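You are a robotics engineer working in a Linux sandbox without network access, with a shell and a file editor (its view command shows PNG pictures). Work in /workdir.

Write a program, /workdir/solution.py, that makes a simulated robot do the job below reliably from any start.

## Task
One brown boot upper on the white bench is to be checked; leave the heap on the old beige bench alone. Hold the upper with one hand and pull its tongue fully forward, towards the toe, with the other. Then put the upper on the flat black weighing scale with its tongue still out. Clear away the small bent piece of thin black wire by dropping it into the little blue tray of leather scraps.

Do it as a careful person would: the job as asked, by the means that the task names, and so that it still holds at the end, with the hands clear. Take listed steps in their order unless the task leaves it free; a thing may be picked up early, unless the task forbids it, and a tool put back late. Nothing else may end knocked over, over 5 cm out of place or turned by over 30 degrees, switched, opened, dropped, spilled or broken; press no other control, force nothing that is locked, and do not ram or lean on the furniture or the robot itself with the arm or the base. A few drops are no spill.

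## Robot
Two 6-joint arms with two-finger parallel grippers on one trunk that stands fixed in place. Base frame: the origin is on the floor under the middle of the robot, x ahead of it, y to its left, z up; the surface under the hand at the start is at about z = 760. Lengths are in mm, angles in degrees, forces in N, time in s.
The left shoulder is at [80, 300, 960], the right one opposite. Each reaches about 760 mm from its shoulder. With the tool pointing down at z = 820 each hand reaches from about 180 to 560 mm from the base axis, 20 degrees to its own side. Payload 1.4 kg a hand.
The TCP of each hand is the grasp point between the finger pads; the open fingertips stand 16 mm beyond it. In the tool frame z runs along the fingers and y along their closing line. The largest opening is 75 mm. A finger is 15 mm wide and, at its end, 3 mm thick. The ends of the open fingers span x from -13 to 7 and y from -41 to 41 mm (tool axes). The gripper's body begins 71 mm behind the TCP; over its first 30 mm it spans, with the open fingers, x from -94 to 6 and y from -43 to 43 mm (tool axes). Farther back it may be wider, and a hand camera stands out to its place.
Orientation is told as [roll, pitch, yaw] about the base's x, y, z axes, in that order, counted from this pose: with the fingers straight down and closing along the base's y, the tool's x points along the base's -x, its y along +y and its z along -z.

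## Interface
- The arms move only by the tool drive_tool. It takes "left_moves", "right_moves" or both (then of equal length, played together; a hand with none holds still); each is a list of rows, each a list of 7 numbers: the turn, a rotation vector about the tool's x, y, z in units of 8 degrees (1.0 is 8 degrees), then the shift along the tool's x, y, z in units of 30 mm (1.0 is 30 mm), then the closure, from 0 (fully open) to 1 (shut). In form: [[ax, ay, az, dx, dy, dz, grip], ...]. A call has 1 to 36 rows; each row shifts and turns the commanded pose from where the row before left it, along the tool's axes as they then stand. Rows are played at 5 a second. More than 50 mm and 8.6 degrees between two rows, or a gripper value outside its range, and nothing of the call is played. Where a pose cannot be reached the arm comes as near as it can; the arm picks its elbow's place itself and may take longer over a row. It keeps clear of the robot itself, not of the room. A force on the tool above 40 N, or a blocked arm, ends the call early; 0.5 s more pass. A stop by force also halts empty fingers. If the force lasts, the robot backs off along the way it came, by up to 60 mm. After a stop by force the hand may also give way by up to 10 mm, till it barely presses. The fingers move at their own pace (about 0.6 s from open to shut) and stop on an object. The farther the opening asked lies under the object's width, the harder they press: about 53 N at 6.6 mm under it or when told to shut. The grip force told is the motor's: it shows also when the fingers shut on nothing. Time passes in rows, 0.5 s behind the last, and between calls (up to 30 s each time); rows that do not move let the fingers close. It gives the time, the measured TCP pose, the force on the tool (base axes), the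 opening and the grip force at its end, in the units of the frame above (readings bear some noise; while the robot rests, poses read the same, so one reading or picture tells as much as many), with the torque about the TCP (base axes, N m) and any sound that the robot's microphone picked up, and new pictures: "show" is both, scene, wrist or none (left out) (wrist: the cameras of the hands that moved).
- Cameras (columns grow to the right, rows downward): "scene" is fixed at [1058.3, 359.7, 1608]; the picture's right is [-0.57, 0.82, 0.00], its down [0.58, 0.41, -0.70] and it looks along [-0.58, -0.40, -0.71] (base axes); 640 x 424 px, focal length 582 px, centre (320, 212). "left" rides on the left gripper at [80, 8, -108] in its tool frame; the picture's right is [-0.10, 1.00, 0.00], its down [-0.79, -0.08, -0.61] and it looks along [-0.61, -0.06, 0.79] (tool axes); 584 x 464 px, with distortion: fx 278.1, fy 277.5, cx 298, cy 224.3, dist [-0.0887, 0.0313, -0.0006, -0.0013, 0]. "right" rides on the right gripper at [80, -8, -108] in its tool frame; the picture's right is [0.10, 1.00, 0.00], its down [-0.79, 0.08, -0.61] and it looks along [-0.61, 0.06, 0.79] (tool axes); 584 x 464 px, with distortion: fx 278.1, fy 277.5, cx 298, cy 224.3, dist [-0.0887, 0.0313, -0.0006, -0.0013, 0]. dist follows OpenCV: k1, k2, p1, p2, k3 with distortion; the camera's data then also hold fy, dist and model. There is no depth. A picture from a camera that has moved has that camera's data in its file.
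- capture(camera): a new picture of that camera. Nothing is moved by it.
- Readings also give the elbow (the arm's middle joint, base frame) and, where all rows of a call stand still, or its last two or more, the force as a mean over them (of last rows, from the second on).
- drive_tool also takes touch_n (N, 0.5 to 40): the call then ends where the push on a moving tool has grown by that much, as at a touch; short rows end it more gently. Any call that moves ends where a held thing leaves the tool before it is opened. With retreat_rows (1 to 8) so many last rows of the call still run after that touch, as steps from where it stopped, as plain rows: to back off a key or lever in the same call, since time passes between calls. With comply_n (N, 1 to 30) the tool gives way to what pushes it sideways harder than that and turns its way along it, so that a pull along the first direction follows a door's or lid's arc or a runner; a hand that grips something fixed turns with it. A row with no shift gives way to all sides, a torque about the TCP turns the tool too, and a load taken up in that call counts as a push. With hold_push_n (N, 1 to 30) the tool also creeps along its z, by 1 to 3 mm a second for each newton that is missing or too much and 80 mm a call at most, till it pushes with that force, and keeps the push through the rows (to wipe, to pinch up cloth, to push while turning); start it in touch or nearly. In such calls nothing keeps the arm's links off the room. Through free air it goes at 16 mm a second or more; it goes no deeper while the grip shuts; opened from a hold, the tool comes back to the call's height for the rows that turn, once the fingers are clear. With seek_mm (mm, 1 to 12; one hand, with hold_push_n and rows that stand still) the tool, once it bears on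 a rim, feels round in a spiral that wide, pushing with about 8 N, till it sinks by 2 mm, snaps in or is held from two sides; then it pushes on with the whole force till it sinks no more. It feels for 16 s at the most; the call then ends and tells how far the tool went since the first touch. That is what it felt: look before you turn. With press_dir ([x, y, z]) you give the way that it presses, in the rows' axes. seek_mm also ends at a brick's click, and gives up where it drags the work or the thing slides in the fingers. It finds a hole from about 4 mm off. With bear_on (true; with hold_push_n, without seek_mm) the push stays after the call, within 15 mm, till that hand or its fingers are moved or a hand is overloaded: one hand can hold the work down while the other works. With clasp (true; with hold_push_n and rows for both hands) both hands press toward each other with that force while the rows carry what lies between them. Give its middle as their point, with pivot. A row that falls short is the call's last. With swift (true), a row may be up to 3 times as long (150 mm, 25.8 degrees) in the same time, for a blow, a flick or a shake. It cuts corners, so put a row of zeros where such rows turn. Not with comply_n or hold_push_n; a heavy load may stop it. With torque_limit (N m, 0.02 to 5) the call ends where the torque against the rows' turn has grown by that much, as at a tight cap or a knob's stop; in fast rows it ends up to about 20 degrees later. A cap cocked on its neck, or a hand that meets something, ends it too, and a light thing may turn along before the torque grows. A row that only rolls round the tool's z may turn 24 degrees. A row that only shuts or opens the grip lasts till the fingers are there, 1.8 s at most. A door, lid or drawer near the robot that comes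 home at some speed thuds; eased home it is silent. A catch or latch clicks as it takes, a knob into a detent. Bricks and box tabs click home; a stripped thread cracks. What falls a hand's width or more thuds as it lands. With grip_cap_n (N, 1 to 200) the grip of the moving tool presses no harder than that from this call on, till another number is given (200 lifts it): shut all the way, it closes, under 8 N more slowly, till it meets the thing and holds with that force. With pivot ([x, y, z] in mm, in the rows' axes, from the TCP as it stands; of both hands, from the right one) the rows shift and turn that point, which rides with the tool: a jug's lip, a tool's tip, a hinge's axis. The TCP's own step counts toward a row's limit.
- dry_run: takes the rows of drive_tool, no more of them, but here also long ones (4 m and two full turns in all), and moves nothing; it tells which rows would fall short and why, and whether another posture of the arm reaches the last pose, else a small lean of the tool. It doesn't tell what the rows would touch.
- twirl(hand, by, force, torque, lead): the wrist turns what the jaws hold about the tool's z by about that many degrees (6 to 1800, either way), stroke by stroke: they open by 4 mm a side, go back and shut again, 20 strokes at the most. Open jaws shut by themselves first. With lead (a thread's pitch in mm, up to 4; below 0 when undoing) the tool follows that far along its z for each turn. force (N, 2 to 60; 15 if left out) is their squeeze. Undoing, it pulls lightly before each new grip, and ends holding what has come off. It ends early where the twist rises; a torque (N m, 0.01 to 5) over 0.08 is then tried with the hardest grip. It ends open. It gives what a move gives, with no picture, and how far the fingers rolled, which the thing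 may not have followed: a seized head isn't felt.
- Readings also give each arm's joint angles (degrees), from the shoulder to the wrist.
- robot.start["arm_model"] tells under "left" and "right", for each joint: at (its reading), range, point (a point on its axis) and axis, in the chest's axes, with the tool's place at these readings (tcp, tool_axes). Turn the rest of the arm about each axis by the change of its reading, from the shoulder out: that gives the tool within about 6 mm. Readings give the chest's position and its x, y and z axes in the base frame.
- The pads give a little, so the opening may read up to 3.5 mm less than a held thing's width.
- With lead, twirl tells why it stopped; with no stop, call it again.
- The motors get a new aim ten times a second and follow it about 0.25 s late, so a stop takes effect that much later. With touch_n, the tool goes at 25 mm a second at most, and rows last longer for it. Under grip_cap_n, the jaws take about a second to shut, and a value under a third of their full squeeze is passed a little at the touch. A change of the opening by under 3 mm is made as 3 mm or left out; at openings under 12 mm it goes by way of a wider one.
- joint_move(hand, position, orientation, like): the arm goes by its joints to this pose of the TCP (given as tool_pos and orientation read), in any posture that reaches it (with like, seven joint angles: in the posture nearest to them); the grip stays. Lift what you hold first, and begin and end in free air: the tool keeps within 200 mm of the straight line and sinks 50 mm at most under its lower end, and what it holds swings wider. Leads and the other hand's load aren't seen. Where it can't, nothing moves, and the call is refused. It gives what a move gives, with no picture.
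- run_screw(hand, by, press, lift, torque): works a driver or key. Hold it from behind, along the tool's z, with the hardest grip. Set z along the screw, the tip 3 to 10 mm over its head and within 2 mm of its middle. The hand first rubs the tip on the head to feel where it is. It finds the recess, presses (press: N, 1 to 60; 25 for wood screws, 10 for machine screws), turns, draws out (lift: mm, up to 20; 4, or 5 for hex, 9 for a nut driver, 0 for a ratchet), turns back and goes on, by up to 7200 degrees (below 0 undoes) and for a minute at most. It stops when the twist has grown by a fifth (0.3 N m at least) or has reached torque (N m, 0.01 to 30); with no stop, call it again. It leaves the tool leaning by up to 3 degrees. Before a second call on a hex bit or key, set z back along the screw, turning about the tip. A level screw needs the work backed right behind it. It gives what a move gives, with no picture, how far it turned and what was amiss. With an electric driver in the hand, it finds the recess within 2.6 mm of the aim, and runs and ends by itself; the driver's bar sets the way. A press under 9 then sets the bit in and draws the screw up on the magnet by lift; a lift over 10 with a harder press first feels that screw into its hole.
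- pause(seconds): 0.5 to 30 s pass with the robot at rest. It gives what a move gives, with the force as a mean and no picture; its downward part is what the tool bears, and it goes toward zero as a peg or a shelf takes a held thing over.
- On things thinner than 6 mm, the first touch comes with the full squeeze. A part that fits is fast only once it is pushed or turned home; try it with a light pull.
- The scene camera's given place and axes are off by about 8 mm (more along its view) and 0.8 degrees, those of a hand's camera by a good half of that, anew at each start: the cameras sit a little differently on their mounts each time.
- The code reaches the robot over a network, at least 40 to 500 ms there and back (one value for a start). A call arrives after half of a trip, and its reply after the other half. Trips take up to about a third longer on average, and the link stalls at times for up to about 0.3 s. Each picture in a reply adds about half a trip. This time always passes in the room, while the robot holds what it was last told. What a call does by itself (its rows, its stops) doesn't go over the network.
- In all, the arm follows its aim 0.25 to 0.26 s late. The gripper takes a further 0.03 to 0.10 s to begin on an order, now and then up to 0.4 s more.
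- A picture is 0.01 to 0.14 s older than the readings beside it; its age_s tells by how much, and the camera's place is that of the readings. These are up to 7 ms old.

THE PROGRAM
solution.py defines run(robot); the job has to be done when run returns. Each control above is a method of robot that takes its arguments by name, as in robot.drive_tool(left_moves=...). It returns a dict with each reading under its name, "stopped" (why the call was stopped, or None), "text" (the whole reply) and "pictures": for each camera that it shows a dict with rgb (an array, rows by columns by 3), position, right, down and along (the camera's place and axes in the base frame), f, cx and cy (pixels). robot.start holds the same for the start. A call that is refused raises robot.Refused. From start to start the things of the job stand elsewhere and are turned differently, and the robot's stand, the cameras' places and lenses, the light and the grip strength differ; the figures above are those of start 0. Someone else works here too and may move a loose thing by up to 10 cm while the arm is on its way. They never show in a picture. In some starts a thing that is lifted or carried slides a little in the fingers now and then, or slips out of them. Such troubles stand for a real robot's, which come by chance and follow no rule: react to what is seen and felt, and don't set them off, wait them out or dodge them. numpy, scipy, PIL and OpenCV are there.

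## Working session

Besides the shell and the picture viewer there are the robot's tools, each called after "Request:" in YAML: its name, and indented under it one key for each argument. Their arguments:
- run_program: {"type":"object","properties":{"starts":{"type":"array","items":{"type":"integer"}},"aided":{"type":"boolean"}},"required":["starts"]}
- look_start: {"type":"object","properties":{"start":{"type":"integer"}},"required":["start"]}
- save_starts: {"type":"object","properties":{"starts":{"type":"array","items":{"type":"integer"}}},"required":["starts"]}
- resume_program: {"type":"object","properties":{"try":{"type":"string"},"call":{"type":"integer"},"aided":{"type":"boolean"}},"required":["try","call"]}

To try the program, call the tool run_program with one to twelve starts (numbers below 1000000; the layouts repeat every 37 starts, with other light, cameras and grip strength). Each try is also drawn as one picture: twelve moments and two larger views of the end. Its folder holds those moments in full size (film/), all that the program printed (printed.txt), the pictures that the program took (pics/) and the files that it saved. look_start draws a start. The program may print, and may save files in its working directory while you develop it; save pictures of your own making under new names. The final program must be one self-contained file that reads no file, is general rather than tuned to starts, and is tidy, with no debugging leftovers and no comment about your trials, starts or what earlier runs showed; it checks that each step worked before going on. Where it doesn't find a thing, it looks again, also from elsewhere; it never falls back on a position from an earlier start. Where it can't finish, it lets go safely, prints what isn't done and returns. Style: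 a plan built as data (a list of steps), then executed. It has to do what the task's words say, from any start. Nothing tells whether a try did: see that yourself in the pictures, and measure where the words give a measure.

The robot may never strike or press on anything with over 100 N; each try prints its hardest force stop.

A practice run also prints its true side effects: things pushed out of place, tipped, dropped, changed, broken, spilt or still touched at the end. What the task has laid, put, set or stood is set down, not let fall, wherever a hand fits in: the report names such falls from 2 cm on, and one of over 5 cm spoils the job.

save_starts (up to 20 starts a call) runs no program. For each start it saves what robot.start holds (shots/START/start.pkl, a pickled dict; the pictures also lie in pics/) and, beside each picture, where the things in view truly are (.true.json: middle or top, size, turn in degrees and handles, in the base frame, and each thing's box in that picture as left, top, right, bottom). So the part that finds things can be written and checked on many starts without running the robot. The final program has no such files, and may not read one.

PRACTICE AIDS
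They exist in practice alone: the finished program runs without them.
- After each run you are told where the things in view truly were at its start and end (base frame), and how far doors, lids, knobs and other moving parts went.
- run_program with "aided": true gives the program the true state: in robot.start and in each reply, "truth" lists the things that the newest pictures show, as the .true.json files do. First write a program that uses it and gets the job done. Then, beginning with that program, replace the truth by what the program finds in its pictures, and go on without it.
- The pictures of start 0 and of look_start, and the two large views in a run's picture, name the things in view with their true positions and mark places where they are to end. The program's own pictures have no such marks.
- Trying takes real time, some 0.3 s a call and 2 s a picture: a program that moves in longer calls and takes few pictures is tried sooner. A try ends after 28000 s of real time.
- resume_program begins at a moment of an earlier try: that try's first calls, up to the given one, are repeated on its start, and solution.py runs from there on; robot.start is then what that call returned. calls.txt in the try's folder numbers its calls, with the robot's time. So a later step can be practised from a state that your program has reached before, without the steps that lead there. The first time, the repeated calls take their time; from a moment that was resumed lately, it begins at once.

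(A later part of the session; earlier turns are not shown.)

```bash
cd /workdir; cat runs/018_start3/log.txt | cut -c1-220 | head -70; cat dev/fs.py dev/lib.py dev/ed.py dev/p1.py; nproc
```

```text
survey
  f0 boot/scene q0.84 [722 -101 -176 -0] b[3.2 0.0 -0.0]  T[724 -94 -175 -0] z0 tilt0 
  f1 scale/scene q0.52 [567 139 -1 0] b[3.2 0.0 -0.0]  T[566 160 769 -90] 
  f2 tray/scene q0.60 [781 -284 48 0] b[3.2 0.0 -0.0]  T[782 -279 777 49] 
  f3 wire/scene q0.99 [624 -221 139 -1] b[3.2 -0.0 -0.0]  T[631 -216 774 141] 
   c2 t12 n8 r[251 -135 1036][0 -1 0] F[0 1 0] w75.0 m0   
   c3 t15 n14 r[280 -342 1014][0 -11 -0] F[3 2 4] w75.0 m13   
   c4 t17 n8 l[398 301 994][0 -0 -0] F[-4 -1 -2] w75.0 m4   
   c5 t19 n8 l[280 341 1012][0 -10 0] F[5 -0 3] w75.0 m13   
   c6 t20 n1 l[280 340 1009][-0 -10 0] F[2 0 1] w75.0 m14   
fetch_upper
draw_nearer [84 57 -28] [-282 40 0]
   c8 t24 n16 l[555 23 984][-50 -33 32] F[-3 1 2] w75.0 m37   
   c9 t25 n1 l[555 21 974][-50 -32 32] F[2 -0 2] w75.0 m37   
   c10 t27 n3 l[555 20 973][-49 -32 32] F[-1 1 1] w0.0 m37 {'grip_cap_n': 200}  
   c11 t30 n16 r[574 -250 978][50 -32 -24] F[-2 0 2] w75.0 m33   
   c12 t31 n1 r[575 -248 973][49 -32 -24] F[0 -1 1] w75.0 m33   
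   c13 t33 n3 r[577 -247 974][50 -32 -24] F[-3 0 1] w0.0 m33 {'grip_cap_n': 200}  
  f4 boot/left q0.69 [711 -110 -178 1] b[-7.1 0.0 4.7]  T[724 -94 -175 -0] z0 tilt0 [-1 4 2]
  f5 boot/right q0.71 [734 -96 -176 1] b[15.2 0.5 -2.0]  T[724 -94 -175 -0] z0 tilt0 [-0 4 -4]
  f6 boot/scene q0.80 [722 -101 -176 -0] b[3.2 -0.0 -0.0]  T[724 -94 -175 -0] z0 tilt0 
   c17 t40 n11 l[572 1 843][-53 -35 32] F[-1 1 3] w0.0 m44 r[603 -221 816][48 -30 -23] F[-4 0 2] w0.0 m36   
  f7 boot/left q0.58 [709 -109 -177 -0] b[-11.9 -1.4 4.3]  T[724 -94 -175 -0] z0 tilt0 [-1 4 2]
  f8 boot/right q0.72 [735 -91 -176 -1] b[13.5 0.6 -1.9]  T[724 -94 -175 -0] z0 tilt0 [-0 4 -4]
   c20 t45 n6 l[620 -36 804][-51 -37 32] F[-8 4 2] w0.0 m25 r[661 -175 782][48 -31 -23] F[-8 -0 2] w0.0 m19   
   c21 t46 n1 l[620 -34 802][-50 -37 32] F[-5 3 1] w0.0 m25 r[659 -175 778][48 -31 -23] F[-6 -1 3] w0.0 m19   
   c22 t47 n3 l[624 -51 804][-50 -37 32] F[-7 6 2] w0.0 m21 r[656 -161 774][48 -31 -24] F[4 -2 0] w0.0 m20   
   c23 t51 n15 l[641 -50 796][-47 -38 33] F[-7 9 4] w0.0 m15 r[659 -160 774][46 -32 -25] F[6 -4 -1] w0.0 m21 {'clasp': True, 'hold_push_n': 6}  
   c24 t54 n14 l[484 -81 787][-50 -37 32] F[4 -3 -3] w0.0 m53 r[477 -84 782][47 -29 -22] F[4 1 -3] w0.0 m51 {'clasp': True, 'hold_push_n': 6}  
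   c25 t56 n5 l[472 -32 786][-49 -36 31] F[3 -3 -3] w0.0 m50 r[482 -131 791][47 -30 -23] F[4 1 -3] w0.0 m49   
   c26 t60 n17 l[399 23 987][-49 -36 31] F[1 0 -3] w0.0 m50   
   c27 t63 n16 l[282 339 1025][1 -15 -0] F[3 1 2] w0.0 m15   
   c28 t64 n1 l[278 340 1022][1 -14 -0] F[0 -1 -0] w0.0 m15   
   c29 t68 n15 r[412 -192 960][47 -29 -23] F[1 2 -3] w0.0 m47   
   c30 t70 n8 r[284 -339 1001][-0 -9 -0] F[3 -0 2] w0.0 m16   
   c31 t71 n1 r[278 -340 997][-0 -8 0] F[-1 2 -1] w0.0 m15   
  f9 boot/scene q0.86 [751 -98 177 -0] b[3.2 -0.0 -0.0]  T[740 -96 178 -0] z0 tilt0 
fetch_upper
draw_nearer [100 57 -33] [-311 60 0]
   c33 t77 n16 l[574 40 992][-54 -41 32] F[0 1 2] w0.0 m39   
   c34 t78 n1 l[573 40 981][-53 -40 31] F[-3 1 -0] w0.0 m39   
   c35 t79 n3 l[573 39 981][-53 -40 31] F[-3 1 -0] w0.0 m39 {'grip_cap_n': 200}  
   c36 t82 n15 r[562 -224 964][50 -35 -35] F[-2 0 0] w0.0 m50   
   c37 t83 n1 r[565 -220 963][51 -35 -35] F[1 -1 3] w0.0 m50   
   c38 t84 n3 r[565 -220 962][51 -35 -35] F[0 -1 2] w0.0 m50 {'grip_cap_n': 200}  
  f10 boot/left q0.62 [725 -109 176 -1] b[-10.5 -1.0 4.9]  T[740 -96 178 -0] z0 tilt0 [-1 4 2]
  f11 boot/right q0.68 [750 -100 177 0] b[14.5 0.3 -1.3]  T[740 -96 178 -0] z0 tilt0 [-0 4 -4]
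  f12 boot/scene q0.83 [751 -98 177 0] b[3.2 -0.0 -0.0]  T[740 -96 178 -0] z0 tilt0 
   c42 t92 n11 l[581 12 842][-55 -40 31] F[-3 2 2] w0.0 m46 r[583 -202 810][51 -34 -35] F[-4 -1 2] w0.0 m55   
   c43 t93 n1 l[578 14 837][-55 -41 31] F[1 -1 1] w0.0 m47 r[588 -204 812][51 -35 -36] F[-1 -1 -0] w0.0 m55   
  f13 boot/left q0.62 [726 -110 177 -0] b[-11.4 -1.2 4.6]  T[740 -96 178 -0] z0 tilt0 [-1 4 2]
  f14 boot/right q0.70 [753 -95 177 -1] b[12.4 0.3 -1.5]  T[740 -96 178 -0] z0 tilt0 [-0 4 -4]
   c46 t98 n6 l[630 -25 804][-54 -41 31] F[-9 5 4] w0.0 m26 r[652 -168 784][52 -36 -36] F[-10 -1 4] w0.0 m34   
   c47 t98 n1 l[631 -26 802][-54 -40 31] F[-6 3 2] w0.0 m25 r[651 -167 780][52 -35 -36] F[-3 0 2] w0.0 m34   
   c48 t100 n3 l[631 -45 802][-54 -40 32] F[-10 7 4] w0.0 m22 r[648 -151 777][51 -35 -36] F[-2 -1 2] w0.0 m33   
   c49 t103 n15 l[650 -44 798][-52 -42 34] F[-8 10 4] w0.0 m17 r[652 -150 776][49 -36 -39] F[1 -4 0] w0.0 m33 {'clasp': True, 'hold_push_n': 6}  
   c50 t107 n14 l[481 -67 786][-54 -40 31] F[4 -2 -3] w0.0 m44 r[476 -68 780][50 -34 -35] F[3 1 -2] w0.0 m42 {'clasp': True, 'hold_push_n': 6}  
   c51 t108 n5 l[478 -16 787][-52 -39 30] F[0 -2 -2] w0.0 m42 r[472 -116 788][50 -33 -36] F[4 1 -2] w0.0 m40   
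   c52 t112 n17 l[401 40 986][-52 -40 31] F[-1 -0 -4] w0.0 m44   
   c53 t116 n16 l[284 339 1025][1 -15 -0] F[1 1 1] w0.0 m15   
   c54 t117 n1 l[280 339 1022][1 -15 -0] F[4 -1 3] w0.0 m15   
   c55 t120 n16 r[388 -164 962][50 -33 -36] F[0 2 -3] w0.0 m32   
   c56 t124 n16 r[282 -340 1001][-0 -9 0] F[-0 3 -1] w0.0 m15   
   c57 t125 n1 r[282 -340 1000][-0 -9 0] F[-2 2 -1] w0.0 m15   
  f15 boot/scene q0.85 [766 -108 170 0] b[3.2 -0.0 -0.0]  T[756 -104 172 -0] z0 tilt0 
fetch_upper
draw_nearer [100 57 -33] [-306 60 0]
   c59 t131 n16 l[603 56 986][-52 -41 24] F[-8 3 -1] w0.0 m29   
   c60 t132 n1 l[608 51 986][-54 -41 25] F[-7 2 -0] w0.0 m28   
   c61 t133 n3 l[608 50 986][-54 -41 25] F[-6 3 0] w0.0 m28 {'grip_cap_n': 200}  
# fs.py RUN f1,f2,... [cols] : sheet of fit overlays
import sys,cv2,numpy as np
from lib import sheet
ims=[]
for part in sys.argv[1:]:
    if ':' not in part: continue
    run,ks=part.split(':')
    import glob; d=glob.glob(f'/workdir/runs/{run}' if '_' in run else f'/workdir/runs/{run}_*')[0]
    ims+=[cv2.imread(f'{d}/fit_{int(k):03d}.jpg')[...,::-1] for k in ks.split(',')]
sheet(ims,3 if len(ims)>4 else 2)
import sys,json,pickle,time,glob,os
def use(parts='abc'):
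    g={}
    for f in sorted(glob.glob('/workdir/src/[%s]_*.py'%parts)): exec(compile(open(f).read(),f,'exec'),g)
    return g
import numpy as np, cv2
np.set_printoptions(precision=1,suppress=True,linewidth=170)
def load(s): return pickle.load(open(f'/workdir/shots/{s}/start.pkl','rb'))
NAMES={'boot upper':'boot','kitchen scale':'scale','scrap tray':'tray','bent wire tie':'wire'}
def truths(ts):
    d={}
    for t in ts:
        if t['name']=='boot upper' and t['centre'][1]<-450: continue
        if t['name'] in NAMES: d[NAMES[t['name']]]=np.array([*t['centre'][:2],t['yaw']+(90 if t['name']=='kitchen scale' else 0)])
        if t['name']=='kitchen scale pan': d['scale']=np.array([t['top'][0]-18,t['top'][1],0.])
        if t['name']=='boot tongue' and t['centre'][1]>-450: d['ang']=t['now']
    return d
def start_truth(s):
    d={}
    for c in ('scene','left','right'): d.update(truths(json.load(open(f'/workdir/shots/{s}/pics/000_{c}.true.json'))['things']))
    return d
STARTS=list(range(37))+list(range(1000,1020))
def sheet(ims,cols,path='/workdir/viz/a.png'):
    h=max(i.shape[0] for i in ims); w=max(i.shape[1] for i in ims); rows=-(-len(ims)//cols)
    S=np.zeros((h*rows,w*cols,3),np.uint8)
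    for k,i in enumerate(ims): S[h*(k//cols):h*(k//cols)+i.shape[0],w*(k%cols):w*(k%cols)+i.shape[1]]=i
    cv2.imwrite(path,S[...,::-1])
def draw(view,sights,level=760.,text='',mask=True):
    im=(255*np.clip(view.rgb/1.15,0,1)**.75).astype(np.uint8).copy()
    if mask: im[view.free<.5]=(im[view.free<.5]*.7+[60,0,0]).astype(np.uint8)
    for s in sights:
        if s is None or s.thing is None: continue
        if hasattr(s.thing,'points'): P=s.thing.track(view,s.guess[None],level)[0][::2]; col=(255,0,0)
        else: P=s.thing.edges(view,s.thing.parts(view,s.guess,level))[0]; col=(0,255,0)
        for p in P.round().astype(int): cv2.circle(im,tuple(p.tolist()),0,col,-1)
    cv2.putText(im,text,(4,16),0,.55,(255,0,255),2); return im
def replay(G,run,k):
    "the view of fit k of a debug run"
    d=glob.glob(f'/workdir/runs/{run}*')[0]; f=pickle.load(open(d+'/fits.pkl','rb'))[k]
    p=sorted(glob.glob(d+'/pics/*.png')); p=[x for x in p if not os.path.basename(x).startswith('000')][f['pic']-1]
    pic=json.load(open(p[:-4]+'.json')); pic['rgb']=cv2.imread(p)[...,::-1]
    return G['View'](pic,f['cam'],f['readings'],f.get('white'),(np.linalg.inv(f['given'])@f['frame'])[:3,3]),f
def edit(p, *pairs):
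    p='/workdir/'+p; s=open(p).read()
    for a,b in pairs:
        assert s.count(a)==1,(p,a,s.count(a))
        s=s.replace(a,b)
    open(p,'w').write(s)
def cut(p,a,b,new):
    p='/workdir/'+p; s=open(p).read(); i=s.index(a); j=s.index(b,i) if b else len(s); open(p,'w').write(s[:i]+new+s[j:])
from lib import *
globals().update(use('abcd'))
def obst(T,skip=()):
    o=[]
    for n,(l,w,h) in dict(scale=(220,170,18),tray=(90,120,35),wire=(60,35,27)).items():
        if n not in skip: o.append(Obstacle(place(planar(*T[n]),box(np.linspace(-l/2,l/2,l//10),np.linspace(-w/2,w/2,w//10),(0,))),h))
    return o
f=lambda B:f'({B[0,3]:.0f},{B[1,3]:.0f},{yaw_of(B):.0f})'
def gname(g): z=g.tool[:3,2]; return f"{g.hand[0]}{'+' if g.tool[1,3]>0 else '-'}{np.degrees(np.arctan2(z[0],-z[2])):.0f}"
for s in (map(int,sys.argv[1:]) if sys.argv[1:] else range(37)):
    t0=time.time(); T=start_truth(s); B=planar(*T['boot']); O=obst(T); st=load(s); v=View(st['pictures']['scene'],'scene',st)
    cl=v.without(place(B,np.concatenate([m.quads[::5,0] for m in SHAPES['boot'][0].meshes])*1.15)).clutter(); P=np.concatenate([o.points for o in O]); msg=f'{s} {f(B)}'
    for k in range(4):
        h=cheapest(HOLDS,lambda g:grip_cost(g,B))
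        if h: break
        m=best_turn(TURNS,B,O,cl)
        if m: p=carry_path(m[0],B,m[1],O); msg+=f" turn {gname(m[0])} c{grip_cost(m[0],B):.1f} up{p[:,2,3].max()-760:.0f} {f(m[1])} c{grip_cost(m[0],m[1]):.1f} room{clearance(P,m[1]):.0f}"; B=m[1]; continue
        d=best_drag(B,O)
        if not d: msg+=' STUCK'; break
        msg+=f" drag c{flank_cost(d[0],B):.1f}"; B=shifted(B,d[1]); msg+=f(B)+f' room{clearance(P,B):.0f}'
    if h:
        msg+=f' hold {gname(h)} c{grip_cost(h,B):.1f}'
        if working_cost(B)>1.5:
            m=best_move(HOLDS[:1],[0],B,spot_cost(O,cl)+working_cost(SPOTS),O)
            if m is None: msg+=' NOWORK'
            else: B=m[1]; msg+=f' work {f(B)} room{clearance(P,B):.0f}'
        msg+=f' w{working_cost(B):.1f}'
        E=planar(T['scale'][0]+18,T['scale'][1],-20,778); p=carry_path(h,B,E,O); msg+=f" up{p[:,2,3].max()-760:.0f} m{ease('left',p@h.tool).min():.0f} c{grip_cost(h,E):.1f}"
    W=planar(*T['wire']); g=best_wire_grip(W,np.array([0,6,0.]),obst(T,('wire',)),np.zeros(6))
    if g is None: msg+=' NOWIRE'
    else: t=W@g.tool; msg+=f" | wire t{np.degrees(np.arccos(-t[2,2])):.0f} m{ease('right',t):.0f}"
    t=best_drop(planar(*T['tray']),obst(T,('wire',)),np.zeros(6)); t=t and planar(*T['tray'])@t.tool
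    msg+=' NODROP' if t is None else f" drop t{np.degrees(np.arccos(-t[2,2])):.0f} h{place(t,FINGERTIP[None])[0,2]-760:.0f} sh{norm(place(t,PINCH_POINT[None])[0,:2]-T['tray'][:2]):.0f} m{ease('right',t):.0f}"
    print(msg)
2
```

```bash
cd /workdir/dev; export OMP_NUM_THREADS=1 OPENBLAS_NUM_THREADS=1; python fs.py 018_start12:29,30,31,39; ls ../runs/018_start12 ../runs/018_start12/film | head -90 | tr '\n' ' '; tail -12 ../runs/018_start12/calls.txt | cut -c1-400
```

```text
../runs/018_start12: calls.txt film film.png fit_000.jpg fit_001.jpg fit_002.jpg fit_003.jpg fit_004.jpg fit_005.jpg fit_006.jpg fit_007.jpg fit_008.jpg fit_009.jpg fit_010.jpg fit_011.jpg fit_012.jpg fit_013.jpg fit_014.jpg fit_015.jpg fit_016.jpg fit_017.jpg fit_018.jpg fit_019.jpg fit_020.jpg fit_021.jpg fit_022.jpg fit_023.jpg fit_024.jpg fit_025.jpg fit_026.jpg fit_027.jpg fit_028.jpg fit_029.jpg fit_030.jpg fit_031.jpg fit_032.jpg fit_033.jpg fit_034.jpg fit_035.jpg fit_036.jpg fit_037.jpg fit_038.jpg fit_039.jpg fit_040.jpg fit_041.jpg fit_042.jpg fit_043.jpg fit_044.jpg fit_045.jpg fit_046.jpg fit_047.jpg fit_048.jpg fit_049.jpg fit_050.jpg fit_051.jpg fit_052.jpg fit_053.jpg fit_054.jpg fit_055.jpg fit_056.jpg fit_057.jpg fit_058.jpg fit_059.jpg fits.pkl log.txt pics printed.txt solution.py  ../runs/018_start12/film: 00_0s.png 01_30s.png 02_58s.png 03_85s.png 04_128s.png 05_152s.png 06_176s.png 07_193s.png 08_206s.png 09_215s.png 10_229s.png 11_248s.png 125 230.2 s capture
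126 233.1 s drive_tool
127 234.9 s drive_tool
128 236.0 s drive_tool
129 236.9 s drive_tool
130 237.7 s drive_tool
131 238.6 s drive_tool
132 238.7 s capture
133 245.5 s drive_tool
134 246.3 s drive_tool
135 247.2 s drive_tool
136 248.0 s drive_tool
```

View /workdir/viz/a.png

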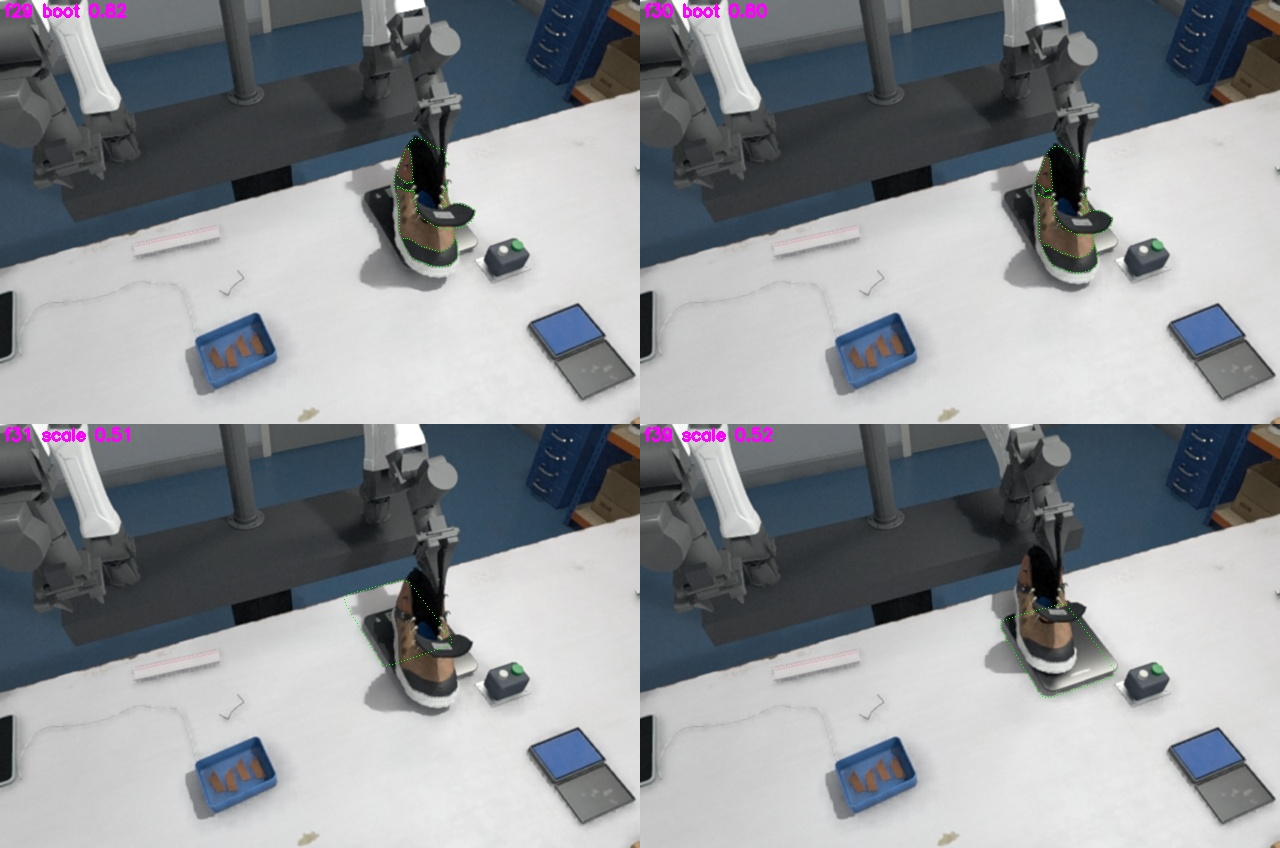

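```bash
cd /workdir; ls runs; ls dev; ls runs/018_start3/film; grep -l clasp runs/*/solution.py; cd dev; python fs.py 018_start3:7,8,13,14
```

```text
003_start9
004_start32
004_start36
004_start6
005_start19
006_start26
007_start26
008_start26
009_start26
010_start0
010_start16
010_start29
010_start3
011_start0
011_start29
011_start3
011_start6
012_start21
012_start3
013_start21
013_start3
014_start29
014_start3
014_start33
016_start0
016_start12
017_start0
018_start12
018_start3
all_views.pkl
base.py
bootm.py
build.sh
carve.py
coll.py
dbg1.py
dbg2.py
e1.py
e2.py
e3.py
e4.py
e5.py
e6.py
e7.py
ed.py
fs.py
g1.py
g10.py
g11.py
g2.py
g3.py
g4.py
g5.py
g6.py
g7.py
g8.py
g9.py
grasps.pkl
hand_views.pkl
hull0.npy
hull1.npy
k1.py
kin0.py
lib.py
m1.py
m2.py
model.pkl
montage.py
p1.py
r1.py
r2.py
r3.py
rig.py
scene_views.pkl
show.py
t1.py
t2.py
t3.py
v1.py
v2.py
v3.py
v4.py
views.py
vis.py
w1.py
z_debug.py
00_0s.png
01_20s.png
02_36s.png
03_60s.png
04_83s.png
05_99s.png
06_125s.png
07_141s.png
08_179s.png
09_193s.png
10_229s.png
11_260s.png
runs/012_start21/solution.py
runs/012_start3/solution.py
runs/013_start21/solution.py
runs/013_start3/solution.py
runs/014_start29/solution.py
runs/014_start3/solution.py
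runs/014_start33/solution.py
runs/016_start0/solution.py
runs/016_start12/solution.py
runs/017_start0/solution.py
runs/018_start12/solution.py
runs/018_start3/solution.py
```

View /workdir/runs/018_start3/film.png

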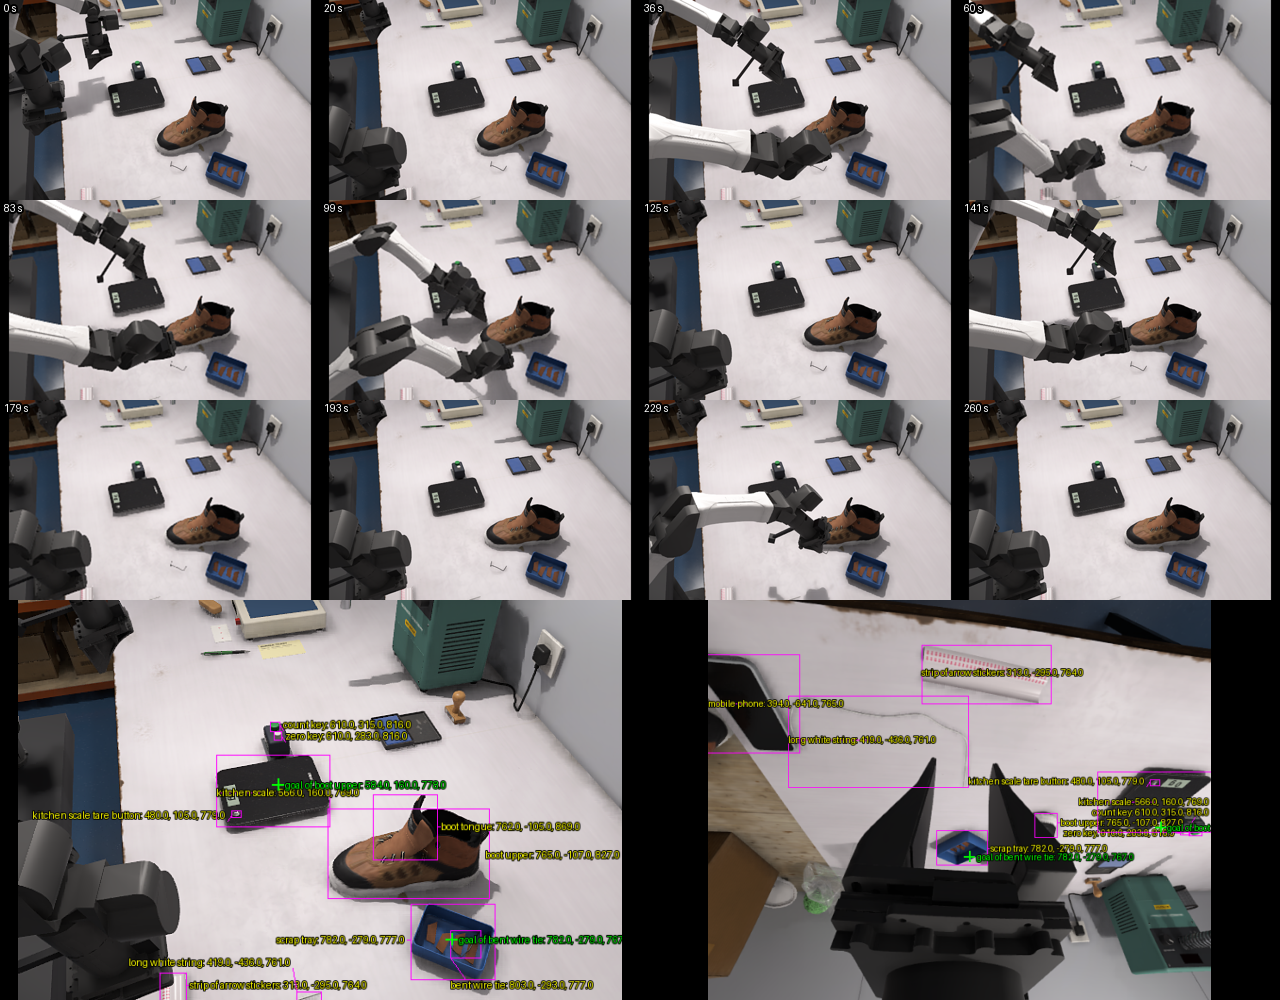

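```bash
cd /workdir; cat dev/e7.py | cut -c1-240 | head -80; for r in 014_start3 014_start29 014_start33; do echo == $r; cut -c1-230 runs/$r/printed.txt | head -24; done
```

```text
F=np.diag([1,-1,1,1.])
def flank(y,x=50,lean=40,tilt=38,toe=4):
    R=rot('z',180+toe)@rot('x',lean)@rot('y',-tilt)@R0
    return pose(R,np.array([x,y,28])-R@[0,0,14])
def both(g,T,tag,n=None,**kw):
    n=n or int(max(np.linalg.norm(T[h][:3,3]-g.T(h)[:3,3]) for h in T)/15)+1
    g.r=g.robot.drive_tool(**{h+'_moves':rows_between(g.T(h),T[h],g.grip[h],n=n) for h in T},**kw)
    print(tag,[np.round(g.T(h)[:3,3]-T[h][:3,3]).tolist() for h in T],'gap %.0f'%np.linalg.norm(g.T('left')[:3,3]-g.T('right')[:3,3]),g.r['left_wrist_force'],g.r['right_wrist_force'],g.r['stopped'])
def run(robot):
    g=Rig(robot); g.snap('start','scene'); B=g.boot(); x0=B[0,3]
    def at(B,y,dz=0): return dict(left=shift(B@F@flank(y)@F,[0,0,dz]),right=shift(B@flank(y),[0,0,dz]))
    for h,T in at(B,80,110).items(): g.jm(h,shift(T,[-70,0,0])); g.shut(h,0)
    for k in range(3):
        both(g,{h:shift(T,[-30,0,0]) for h,T in at(B,75,75).items()},'pre'); g.snap('pre','scene','left','right'); B0,B=B,g.boot()
        if np.abs(B-B0).max()<3: break
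    both(g,at(B,70),'beside'); both(g,at(B,70),'beside'); g.snap('beside','scene','left','right'); x=B[0,3]
    both(g,at(B,50),'in'); g.snap('in','scene')
    if False:
        for k in range(3):
            both(g,{h:shift(g.T(h),[0,-6*SIDE[h],0]) for h in SIDE},'squeeze')
        g.snap('in','scene')
        for k in range(4):
            both(g,{h:shift(g.T(h),[(460-x)/4,(-20-B[1,3])/4,0]) for h in SIDE},'drag'); g.snap('drag','scene')
    else:
        both(g,{h:g.T(h) for h in SIDE},'clasp',n=15,clasp=True,hold_push_n=6); g.snap('in','scene')
        for k in range(2):
            both(g,{h:shift(g.T(h),[(460-x)/2,(-20-B[1,3])/2,0]) for h in SIDE},'drag',clasp=True,hold_push_n=6); g.snap('drag','scene')
    both(g,{h:shift(g.T(h),[0,60*SIDE[h],5]) for h in SIDE},'out'); g.snap('out','scene')
== 014_start3
  ## start [724.0, -94.0, 827.0] -175.0 tilt 0 [760.0, 894.0] tongue -0.0
grip t=2.6 l p=[588.5, -12.0, 913.3] o=[-47.1, -28.7, 27.8] F=[-2.2, 1.3, 1.5] M=[0.03, 0.02, -0.01] w=0.0 g=45.7 stop=None
grip t=5.2 r p=[603.3, -188.4, 908.1] o=[46.6, -28.0, -18.0] F=[-5.3, 0.0, -0.1] M=[0.0, -0.02, -0.03] w=0.0 g=45.6 stop=None
pre [[-1.0, 0.0, -0.0], [-1.0, 0.0, 4.0]] gap 165 [-6.4, 1.9, -0.1] [0.5, -0.5, 0.2] None
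  ## pre [792.0, -46.0, 827.0] -173.0 tilt 0 [760.0, 894.0] tongue -0.0
pre [[-23.0, -15.0, -6.0], [-31.0, -16.0, -6.0]] gap 165 [-15.1, 4.7, 0.1] [-6.2, -1.0, 2.4] None
  ## pre [792.0, -46.0, 827.0] -173.0 tilt 0 [760.0, 894.0] tongue -0.0
beside [[-45.0, -11.0, 62.0], [-57.0, -21.0, 75.0]] gap 165 [-12.7, 3.0, 0.9] [-5.7, -1.0, 1.4] None
beside [[-38.0, -8.0, 54.0], [-57.0, -20.0, 70.0]] gap 167 [-14.6, 3.9, 0.9] [-3.8, -1.3, 1.8] None
  ## beside [792.0, -46.0, 827.0] -173.0 tilt 0 [760.0, 894.0] tongue -0.0
in [[-32.0, 8.0, 58.0], [-53.0, -39.0, 71.0]] gap 162 [-2.6, 1.2, 0.8] [-3.0, -1.1, 2.0] None
  ## in [792.0, -46.0, 827.0] -173.0 tilt 0 [760.0, 894.0] tongue -0.0
clasp [[-24.0, 6.0, -64.0], [3.0, 1.0, 4.0]] gap 185 [-11.7, 2.6, -0.6] [0.8, 0.5, -1.7] stopped in row 2 (left hand): the force on the tool passed its limit at 40 N (the readings are from after the stop); the commanded pose is no
  ## in [792.0, -46.0, 827.0] -173.0 tilt 0 [760.0, 894.0] tongue -0.0
drag [[12.0, -38.0, 23.0], [-6.0, 33.0, -19.0]] gap 102 [5.8, -2.2, -1.5] [5.7, 0.4, -1.7] None
  ## drag [792.0, -46.0, 827.0] -173.0 tilt 0 [760.0, 894.0] tongue -0.0
drag [[0.0, -33.0, 14.0], [-1.0, 35.0, -14.0]] gap 28 [3.3, -3.3, -2.5] [3.9, -0.3, -1.9] None
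  ## drag [792.0, -46.0, 827.0] -173.0 tilt 0 [760.0, 894.0] tongue -0.0
out [[-1.0, -3.0, 1.0], [1.0, 1.0, 3.0]] gap 142 [0.5, -2.9, -1.5] [2.7, 2.3, -2.5] None
  ## out [792.0, -46.0, 827.0] -173.0 tilt 0 [760.0, 894.0] tongue -0.0
== 014_start29
  ## start [662.0, -55.0, 827.0] -176.0 tilt 0 [760.0, 894.0] tongue -0.0
grip t=3.0 l p=[529.9, 28.1, 914.5] o=[-47.5, -29.0, 27.0] F=[-1.8, -0.3, 1.6] M=[0.01, -0.04, -0.01] w=0.0 g=39.5 stop=None
grip t=5.7 r p=[541.5, -146.8, 911.5] o=[46.9, -29.0, -18.8] F=[0.4, -0.3, 0.5] M=[-0.01, 0.01, -0.01] w=0.0 g=37.9 stop=None
pre [[-4.0, 2.0, -7.0], [-4.0, -1.0, -3.0]] gap 168 [-5.7, 1.4, 1.1] [-9.5, -0.4, 0.8] None
  ## pre [662.0, -55.0, 827.0] -176.0 tilt 0 [760.0, 894.0] tongue -0.0
beside [[-1.0, -2.0, 0.0], [0.0, 2.0, 0.0]] gap 152 [-7.4, 2.6, 2.1] [-9.6, -0.8, 2.0] None
beside [[3.0, -2.0, 3.0], [4.0, 0.0, 3.0]] gap 153 [2.2, 0.0, -0.2] [5.6, 0.3, 0.3] None
  ## beside [662.0, -55.0, 827.0] -176.0 tilt 0 [760.0, 894.0] tongue -0.0
in [[-1.0, 4.0, -1.0], [-0.0, -4.0, -2.0]] gap 124 [-1.1, 1.1, 0.2] [1.8, -2.0, -0.3] None
  ## in [662.0, -54.0, 827.0] -177.0 tilt 0 [760.0, 894.0] tongue -0.0
clasp [[11.0, -2.0, 0.0], [4.0, 2.0, -3.0]] gap 120 [-5.7, 7.0, 3.9] [-3.5, -5.6, 1.5] None
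  ## in [670.0, -60.0, 827.0] 178.0 tilt 0 [760.0, 894.0] tongue -0.0
drag [[17.0, -3.0, -2.0], [16.0, -2.0, -3.0]] gap 119 [5.4, 5.0, -0.4] [7.6, -5.9, -2.8] None
  ## drag [592.0, -41.0, 827.0] -177.0 tilt 0 [760.0, 894.0] tongue -0.0
drag [[-0.0, 1.0, -1.0], [-3.0, -0.0, 0.0]] gap 120 [4.0, 6.2, 0.9] [5.6, -7.7, -1.2] None
  ## drag [490.0, -26.0, 827.0] -179.0 tilt 0 [760.0, 894.0] tongue -0.0
out [[-19.0, -28.0, -6.0], [-16.0, 33.0, 2.0]] gap 178 [2.7, -1.7, -1.2] [2.1, 0.9, -4.4] None
  ## out [476.0, -26.0, 827.0] 179.0 tilt 0 [760.0, 894.0] tongue -0.0
== 014_start33
  ## start [599.0, -33.0, 827.0] 165.0 tilt 0 [760.0, 894.0] tongue -0.0
grip t=2.8 l p=[496.8, 66.8, 910.5] o=[-47.0, -28.6, 8.0] F=[-2.9, 0.2, 1.5] M=[0.0, -0.01, 0.06] w=0.0 g=42.5 stop=None
grip t=5.5 r p=[452.1, -102.3, 910.2] o=[46.9, -28.4, -37.7] F=[0.9, 0.5, 2.6] M=[-0.02, 0.06, -0.01] w=0.0 g=44.1 stop=None
pre [[-4.0, -1.0, -1.0], [-7.0, -1.0, -5.0]] gap 166 [-6.7, 1.2, 0.9] [-4.5, -1.7, 0.8] None
  ## pre [530.0, 17.0, 827.0] 162.0 tilt 0 [760.0, 894.0] tongue -0.0
pre [[2.0, 1.0, -8.0], [5.0, -1.0, -3.0]] gap 166 [5.1, -2.2, -1.9] [3.6, 1.7, -1.7] None
  ## pre [530.0, 17.0, 827.0] 162.0 tilt 0 [760.0, 894.0] tongue -0.0
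beside [[-1.0, -1.0, 7.0], [-5.0, 0.0, 5.0]] gap 156 [-6.8, 0.9, 3.9] [-2.6, -2.1, 2.9] None
beside [[-0.0, -0.0, 0.0], [1.0, 1.0, -0.0]] gap 154 [-6.3, 0.4, 3.7] [-2.2, 0.7, 4.0] None
  ## beside [530.0, 17.0, 827.0] 162.0 tilt 0 [760.0, 894.0] tongue -0.0
in [[4.0, 1.0, 0.0], [4.0, 0.0, 4.0]] gap 116 [-2.8, 0.2, 1.3] [-2.2, -2.4, 1.7] None
  ## in [530.0, 17.0, 827.0] 162.0 tilt 0 [760.0, 894.0] tongue -0.0
clasp [[-13.0, -42.0, -2.0], [14.0, 44.0, -0.0]] gap 25 [1.1, 1.5, 0.9] [-2.4, -2.7, 2.3] None
  ## in [528.0, -13.0, 827.0] 176.0 tilt 0 [760.0, 894.0] tongue -0.0
drag [[-6.0, -9.0, -5.0], [1.0, 9.0, -10.0]] gap 6 [5.1, -0.7, -2.5] [3.6, 0.8, -2.2] None
  ## drag [530.0, -29.0, 827.0] -177.0 tilt 0 [760.0, 894.0] tongue -0.0
drag [[-6.0, -5.0, -1.0], [-7.0, -3.0, -0.0]] gap 4 [2.9, -1.0, -1.3] [3.0, 1.3, -2.0] None
  ## drag [530.0, -31.0, 827.0] -175.0 tilt 0 [760.0, 894.0] tongue -0.0
out [[1.0, -3.0, 2.0], [-1.0, 3.0, 0.0]] gap 118 [2.0, -2.3, -3.9] [2.3, 2.6, -2.9] None
  ## out [530.0, -31.0, 827.0] -175.0 tilt 0 [760.0, 894.0] tongue -0.0
```

```bash
cd /workdir/dev; export OMP_NUM_THREADS=1 OPENBLAS_NUM_THREADS=1; python p1.py 1 3 4 13 16 18 20 21 24 25 29 31 32 33 34 8 17 36 | cut -c1-260
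```

```text
1 (498,23,-171) drag c0.0(420,43,-171) room61 turn r+-31 c2.2 up26 (400,-40,-70) c0.0 room94 hold l+58 c0.0 w0.0 up44 m40 c0.0 | wire t30 m21 drop t70 h84 sh12 m0
3 (724,-94,-175) drag c0.0(420,-34,-175) room44 turn r+-31 c0.0 up26 (400,-80,-70) c0.0 room54 hold l+58 c0.0 w0.0 up44 m46 c0.0 | wire t40 m20 drop t60 h54 sh6 m3
4 (516,48,-171) drag c0.0(440,88,-171) room61 turn l--31 c0.0 up44 (400,40,70) c0.0 room38 turn r+50 c0.0 up26 (460,40,-20) c0.0 room45 hold l+58 c0.0 w0.0 up44 m30 c0.0 | wire t20 m33 drop t50 h42 sh0 m13
13 (543,-102,-177) drag c0.0(460,-122,-177) room73 turn r--31 c0.0 up26 (460,-120,-90) c0.0 room46 hold l+58 c0.0 w0.0 up44 m38 c0.0 | wire t40 m15 drop t55 h42 sh6 m6
16 (591,8,169) drag c0.0(420,-52,169) room59 turn r--31 c0.0 up26 (400,-80,-80) c0.0 room53 hold l+58 c0.0 w0.0 up44 m25 c0.0 | wire t20 m25 drop t50 h42 sh0 m15
18 (541,-18,179) drag c0.0(420,-38,179) room72 turn r--31 c0.0 up53 (500,-100,-90) c1.3 room11 hold l+58 c0.0 w0.0 up53 m25 c0.0 | wire t10 m47 drop t50 h42 sh0 m15
20 (583,-26,-171) drag c0.0(400,14,-171) room40 turn r--31 c0.5 up53 (400,20,-70) c0.4 room14 hold l+58 c0.0 w0.0 up53 m40 c0.0 | wire t20 m43 drop t45 h42 sh0 m11
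21 (610,13,176) drag c0.0(400,-27,176) room89 turn r--31 c0.0 up26 (420,-40,-80) c0.0 room47 hold l+58 c0.0 w0.0 up44 m51 c0.0 | wire t30 m31 drop t60 h54 sh6 m6
24 (493,-25,168) drag c0.0(420,-25,168) room70 turn r+-31 c0.0 up26 (400,-80,-110) c0.0 room50 hold l+58 c0.0 work (400,-20,-40) room51 w0.0 up44 m31 c0.0 | wire t20 m39 drop t65 h66 sh6 m3
25 (557,-56,170) drag c0.0(440,-76,170) room92 turn r+-31 c0.0 up26 (440,-80,-80) c0.1 room58 hold l+58 c0.0 w0.0 up44 m35 c0.0 | wire t30 m23 drop t60 h54 sh6 m9
29 (662,-55,-176) drag c0.0(420,-55,-176) room67 turn r+-31 c0.0 up44 (400,-40,-70) c0.0 room41 hold l+58 c0.0 w0.0 up44 m45 c0.0 | wire t20 m29 drop t50 h42 sh0 m15
31 (504,20,168) drag c0.0(400,0,168) room62 turn r--31 c0.3 up44 (400,20,-70) c0.4 room39 hold l+58 c0.0 w0.0 up44 m41 c0.0 | wire t20 m40 drop t75 h96 sh12 m1
32 (481,-34,177) turn r+-31 c2.2 up26 (400,-160,-90) c0.0 room40 hold l+58 c0.0 w0.2 up53 m34 c0.0 | wire t20 m33 drop t50 h42 sh0 m11
33 (599,-33,165) drag c0.0(400,-13,165) room72 turn r+-31 c0.0 up53 (400,0,-60) c1.8 room18 hold l+58 c0.0 w0.0 up44 m35 c0.0 | wire t10 m39 drop t45 h42 sh0 m17
34 (568,-9,178) drag c0.0(400,11,178) room55 drag c0.0(400,11,178) room55 drag c0.0(400,11,178) room55 drag c0.0(400,11,178) room55 | wire t10 m33 drop t30 h42 sh0 m50
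8 (568,-128,71) turn r+50 c1.2 up26 (560,-120,-40) c0.0 room75 hold l+58 c0.0 w0.0 up44 m41 c0.0 | wire t10 m60 drop t70 h84 sh6 m4
17 (681,-22,22) turn r+50 c0.0 up26 (520,-40,-30) c0.0 room62 hold l+58 c0.0 w0.0 up44 m38 c0.0 | wire t10 m37 drop t75 h96 sh12 m1
36 (462,-70,100) turn r-25 c0.2 up26 (420,-60,-20) c0.5 room104 hold l+58 c0.0 w0.0 up44 m25 c0.0 | wire t20 m54 drop t55 h42 sh0 m15
```

```bash
cd /workdir; for f in e4 e5 e6; do echo "#### $f"; cut -c1-200 dev/$f.py | head -40; done; for r in 010_start3 010_start29 011_start29 012_start21 013_start21 013_start3; do echo == $r; grep '##' runs/$r/printed.txt | cut -c1-120 | head -14; done
```

```text
#### e4
def run(robot):
    g=Rig(robot); g.snap('start','scene','left')
    B=g.boot(); h='right'
    G=B@pose(aim(90,55,0),[-16,-18,152])
    g.jm(h,back(G,90)); g.shut(h,72); g.snap('pre tongue',h,'scene')
    g.path(h,[G],'to tongue',touch_n=10); g.snap('at tongue',h,'scene')
    g.shut(h,0,grip_cap_n=20); g.snap('pinched',h,'scene')
    G=g.T(h)
    for a in (15,30,45,60,75,85):
        g.path(h,[B@hinge(a)@inv(B)@G],f'pull {a}',step=8,turn=4); g.snap(f'pull {a}',h,'scene')
    g.shut(h,60); g.snap('let go',h,'scene'); g.path(h,[back(g.T(h),70)]); g.snap('away',h,'left','scene')
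    robot.pause(seconds=20); g.snap('later','scene')
#### e5
def run(robot):
    g=Rig(robot); g.path('right',[shift(g.T('right'),[-40,0,100])]); g.shut('left',60); g.path('left',[back(g.T('left'),110)]); g.shut('left',75); g.shut('right',75); g.snap('free','scene')
    r=robot.capture(camera='scene'); log=[]
    b=truth(r,'boot upper'); th=r['truth']
    for h in ('right','left'):
        s=SIDE[h]; o='left' if h=='right' else 'right'
        r=jm(robot,o,pose(aim(0,20),[300,-380*s,1050]))
        r=jm(robot,h,pose(aim(0,20),[300,200*s,1050]))
        V=[(180,85,400),(180,60,400),(180,40,380),(180,22,350),(155,25,360),(150,45,400),(150,68,380),(120,68,380),(120,45,400),(125,25,360),(110,12,360),(90,15,360),(75,14,360),(70,32,360),(90,35,400
        for az,el,dist in V:
            c=np.array(b['centre'])+[0,0,10]
            v=view_pose(h,c,az*s,el,dist,b['yaw'])
            if v is None: continue
            try:
                T=tool(r,h)
                if min(T[2,3],v[1][2,3])<990 and np.linalg.norm(T[:3,3]-v[1][:3,3])>100:
                    U=T.copy(); U[2,3]+=60
                    if ik(h,U)[1]>2: r=jm(robot,h,U)
                r=jm(robot,h,v[1])
            except robot.Refused as e:
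                print('refused',e); continue
            r1=robot.capture(camera=h)
            b=truth(r1,'boot upper') or b
            log.append(dict(h=h,az=az,el=el,pic=r1['pictures'][h],truth=r1['truth'],r={k:v for k,v in r.items() if k!='pictures'}))
    print(len(log))
    pickle.dump(log,open('log.pkl','wb'))
#### e6
F=np.diag([1,-1,1,1.])
def run(robot):
    g=Rig(robot); g.snap('start','scene'); B=g.boot(); x=B[0,3]
    if abs(x-667)<3 or abs(x-494)<3:   # side pinch
        h='left'; take(g,h,pose(aim(3,52 if x>600 else 30,0),[-68,32,116]),40,100)
        for dz in (20,20,20):
            g.path(h,[shift(g.T(h),[0,0,dz])],'lift'); g.snap('lift','scene',h)
        T=g.T(h); B=g.boot(); L=inv(B)@T
        y0=np.degrees(np.arctan2(B[1,0],B[0,0]))
        P=[planar_(*((1-k)*B[:2,3]+k*np.array([500,-20])),(1-k)*y0-k*55)@L for k in np.linspace(.2,1,5)]
        g.path(h,P,'carry'); g.snap('carried','scene',h)
        g.r=robot.pause(seconds=10); g.snap('waited','scene')
        for k in range(4):
            g.path(h,[shift(g.T(h),[0,0,-15])],'down'); g.snap('down','scene',h)
    else:
        h='right'; p=(B@[70,0,53,1])[:3]; az=np.degrees(np.arctan2(p[1]+300,p[0]-60)); R=aim(az,45 if x>700 else 30); G=pose(R,p-R@[0,0,16])
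        g.jm(h,shift(G,[-30,0,90])); g.shut(h,0 if x>700 else 25); g.path(h,[shift(G,[0,0,20])]); g.snap('pre',h,'scene')
        g.path(h,[shift(G,[0,0,0])]); g.snap('at',h,'scene')
        d=(R.T@[0,0,-1]).tolist()
        g.r=robot.drive_tool(right_moves=[[0]*6+[g.grip[h]]]*8,hold_push_n=6,press_dir=d); print(brief(g.r,h)); print(g.r['text'][:300]); g.snap('pressed',h,'scene')
        for k in range(3):
            g.path(h,[shift(g.T(h),[-50,0,0])],'drag',step=10,hold_push_n=6,press_dir=d); g.snap('drag','scene')
def planar_(x,y,yaw): return pose(rot('z',yaw),[x,y,760])
== 010_start3
  ## start [724.0, -94.0, 827.0] -175.0 tilt 0 [760.0, 894.0] tongue -0.0
  ## pre [724.0, -94.0, 827.0] -175.0 tilt 0 [760.0, 894.0] tongue -0.0
  ## near [724.0, -94.0, 827.0] -175.0 tilt 0 [760.0, 894.0] tongue -0.0
  ## at [724.0, -94.0, 827.0] -175.0 tilt 0 [760.0, 894.0] tongue -0.0
  ## held [723.0, -93.0, 827.0] -177.0 tilt 0 [760.0, 894.0] tongue 0.8
  ## drag [720.0, -85.0, 827.0] 178.0 tilt 1 [760.0, 895.0] tongue 23.7
  ## drag [682.0, -75.0, 827.0] 176.0 tilt 0 [760.0, 894.0] tongue 29.3
  ## drag [630.0, -59.0, 827.0] 176.0 tilt 0 [760.0, 894.0] tongue 30.3
  ## drag [596.0, -49.0, 827.0] 174.0 tilt 0 [760.0, 894.0] tongue 35.9
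  ## open [596.0, -49.0, 827.0] 174.0 tilt 0 [760.0, 894.0] tongue 35.9
== 010_start29
  ## start [662.0, -55.0, 827.0] -176.0 tilt 0 [760.0, 894.0] tongue -0.0
  ## pre [662.0, -55.0, 827.0] -176.0 tilt 0 [760.0, 894.0] tongue -0.0
  ## at [662.0, -55.0, 827.0] -176.0 tilt 0 [760.0, 894.0] tongue -0.0
  ## drag [662.0, -55.0, 827.0] -176.0 tilt 0 [760.0, 894.0] tongue -0.0
  ## drag [662.0, -55.0, 827.0] -176.0 tilt 0 [760.0, 894.0] tongue -0.0
  ## drag [662.0, -55.0, 827.0] -176.0 tilt 0 [760.0, 894.0] tongue -0.0
== 011_start29
  ## start [662.0, -55.0, 827.0] -176.0 tilt 0 [760.0, 894.0] tongue -0.0
  ## pre [662.0, -55.0, 827.0] -176.0 tilt 0 [760.0, 894.0] tongue -0.0
  ## at [662.0, -55.0, 827.0] -176.0 tilt 0 [760.0, 894.0] tongue -0.0
  ## pressed [662.0, -55.0, 827.0] -176.0 tilt 0 [760.0, 894.0] tongue -0.0
  ## drag [661.0, -55.0, 827.0] -176.0 tilt 1 [759.0, 896.0] tongue -0.0
  ## drag [632.0, -68.0, 827.0] 174.0 tilt 1 [759.0, 896.0] tongue -0.0
  ## drag [599.0, -73.0, 834.0] 171.0 tilt 5 [754.0, 914.0] tongue -0.0
== 012_start21
  ## start [610.0, 13.0, 827.0] 176.0 tilt 0 [760.0, 894.0] tongue -0.0
  ## pre [660.0, 21.0, 827.0] 176.0 tilt 0 [760.0, 894.0] tongue -0.0
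  ## beside [660.0, 21.0, 827.0] 176.0 tilt 0 [760.0, 894.0] tongue -0.0
  ## in [661.0, 20.0, 827.0] 176.0 tilt 0 [760.0, 894.0] tongue -0.0
  ## drag [661.0, 13.0, 827.0] 179.0 tilt 0 [760.0, 894.0] tongue -0.0
  ## drag [660.0, 13.0, 827.0] 179.0 tilt 0 [760.0, 894.0] tongue -0.0
  ## drag [660.0, 13.0, 827.0] 179.0 tilt 0 [760.0, 894.0] tongue -0.0
  ## out [660.0, 13.0, 827.0] 179.0 tilt 0 [760.0, 894.0] tongue -0.0
== 013_start21
  ## start [610.0, 13.0, 827.0] 176.0 tilt 0 [760.0, 894.0] tongue -0.0
  ## pre [610.0, 13.0, 827.0] 176.0 tilt 0 [760.0, 894.0] tongue -0.0
  ## beside [610.0, 13.0, 827.0] 176.0 tilt 0 [760.0, 894.0] tongue -0.0
  ## in [611.0, 13.0, 827.0] 176.0 tilt 0 [760.0, 894.0] tongue -0.0
  ## in [611.0, 13.0, 827.0] 176.0 tilt 0 [760.0, 894.0] tongue -0.0
  ## drag [555.0, -2.0, 827.0] 179.0 tilt 0 [760.0, 894.0] tongue -0.0
  ## drag [480.0, -18.0, 827.0] -178.0 tilt 0 [760.0, 894.0] tongue -0.0
  ## out [462.0, -17.0, 827.0] -179.0 tilt 0 [760.0, 894.0] tongue -0.0
== 013_start3
  ## start [724.0, -94.0, 827.0] -175.0 tilt 0 [760.0, 894.0] tongue -0.0
  ## pre [724.0, -94.0, 827.0] -175.0 tilt 0 [760.0, 894.0] tongue -0.0
  ## beside [724.0, -94.0, 827.0] -175.0 tilt 0 [760.0, 894.0] tongue -0.0
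  ## in [724.0, -94.0, 827.0] -175.0 tilt 0 [760.0, 894.0] tongue -0.0
  ## in [724.0, -94.0, 827.0] -175.0 tilt 0 [760.0, 894.0] tongue -0.0
  ## drag [683.0, -96.0, 830.0] 169.0 tilt 3 [759.0, 900.0] tongue -0.0
  ## drag [618.0, -80.0, 827.0] 161.0 tilt 0 [760.0, 894.0] tongue -0.0
  ## drag [615.0, -75.0, 827.0] 163.0 tilt 0 [760.0, 894.0] tongue -0.0
  ## drag [615.0, -75.0, 827.0] 163.0 tilt 0 [760.0, 894.0] tongue -0.0
  ## out [615.0, -75.0, 827.0] 163.0 tilt 0 [760.0, 894.0] tongue -0.0
```

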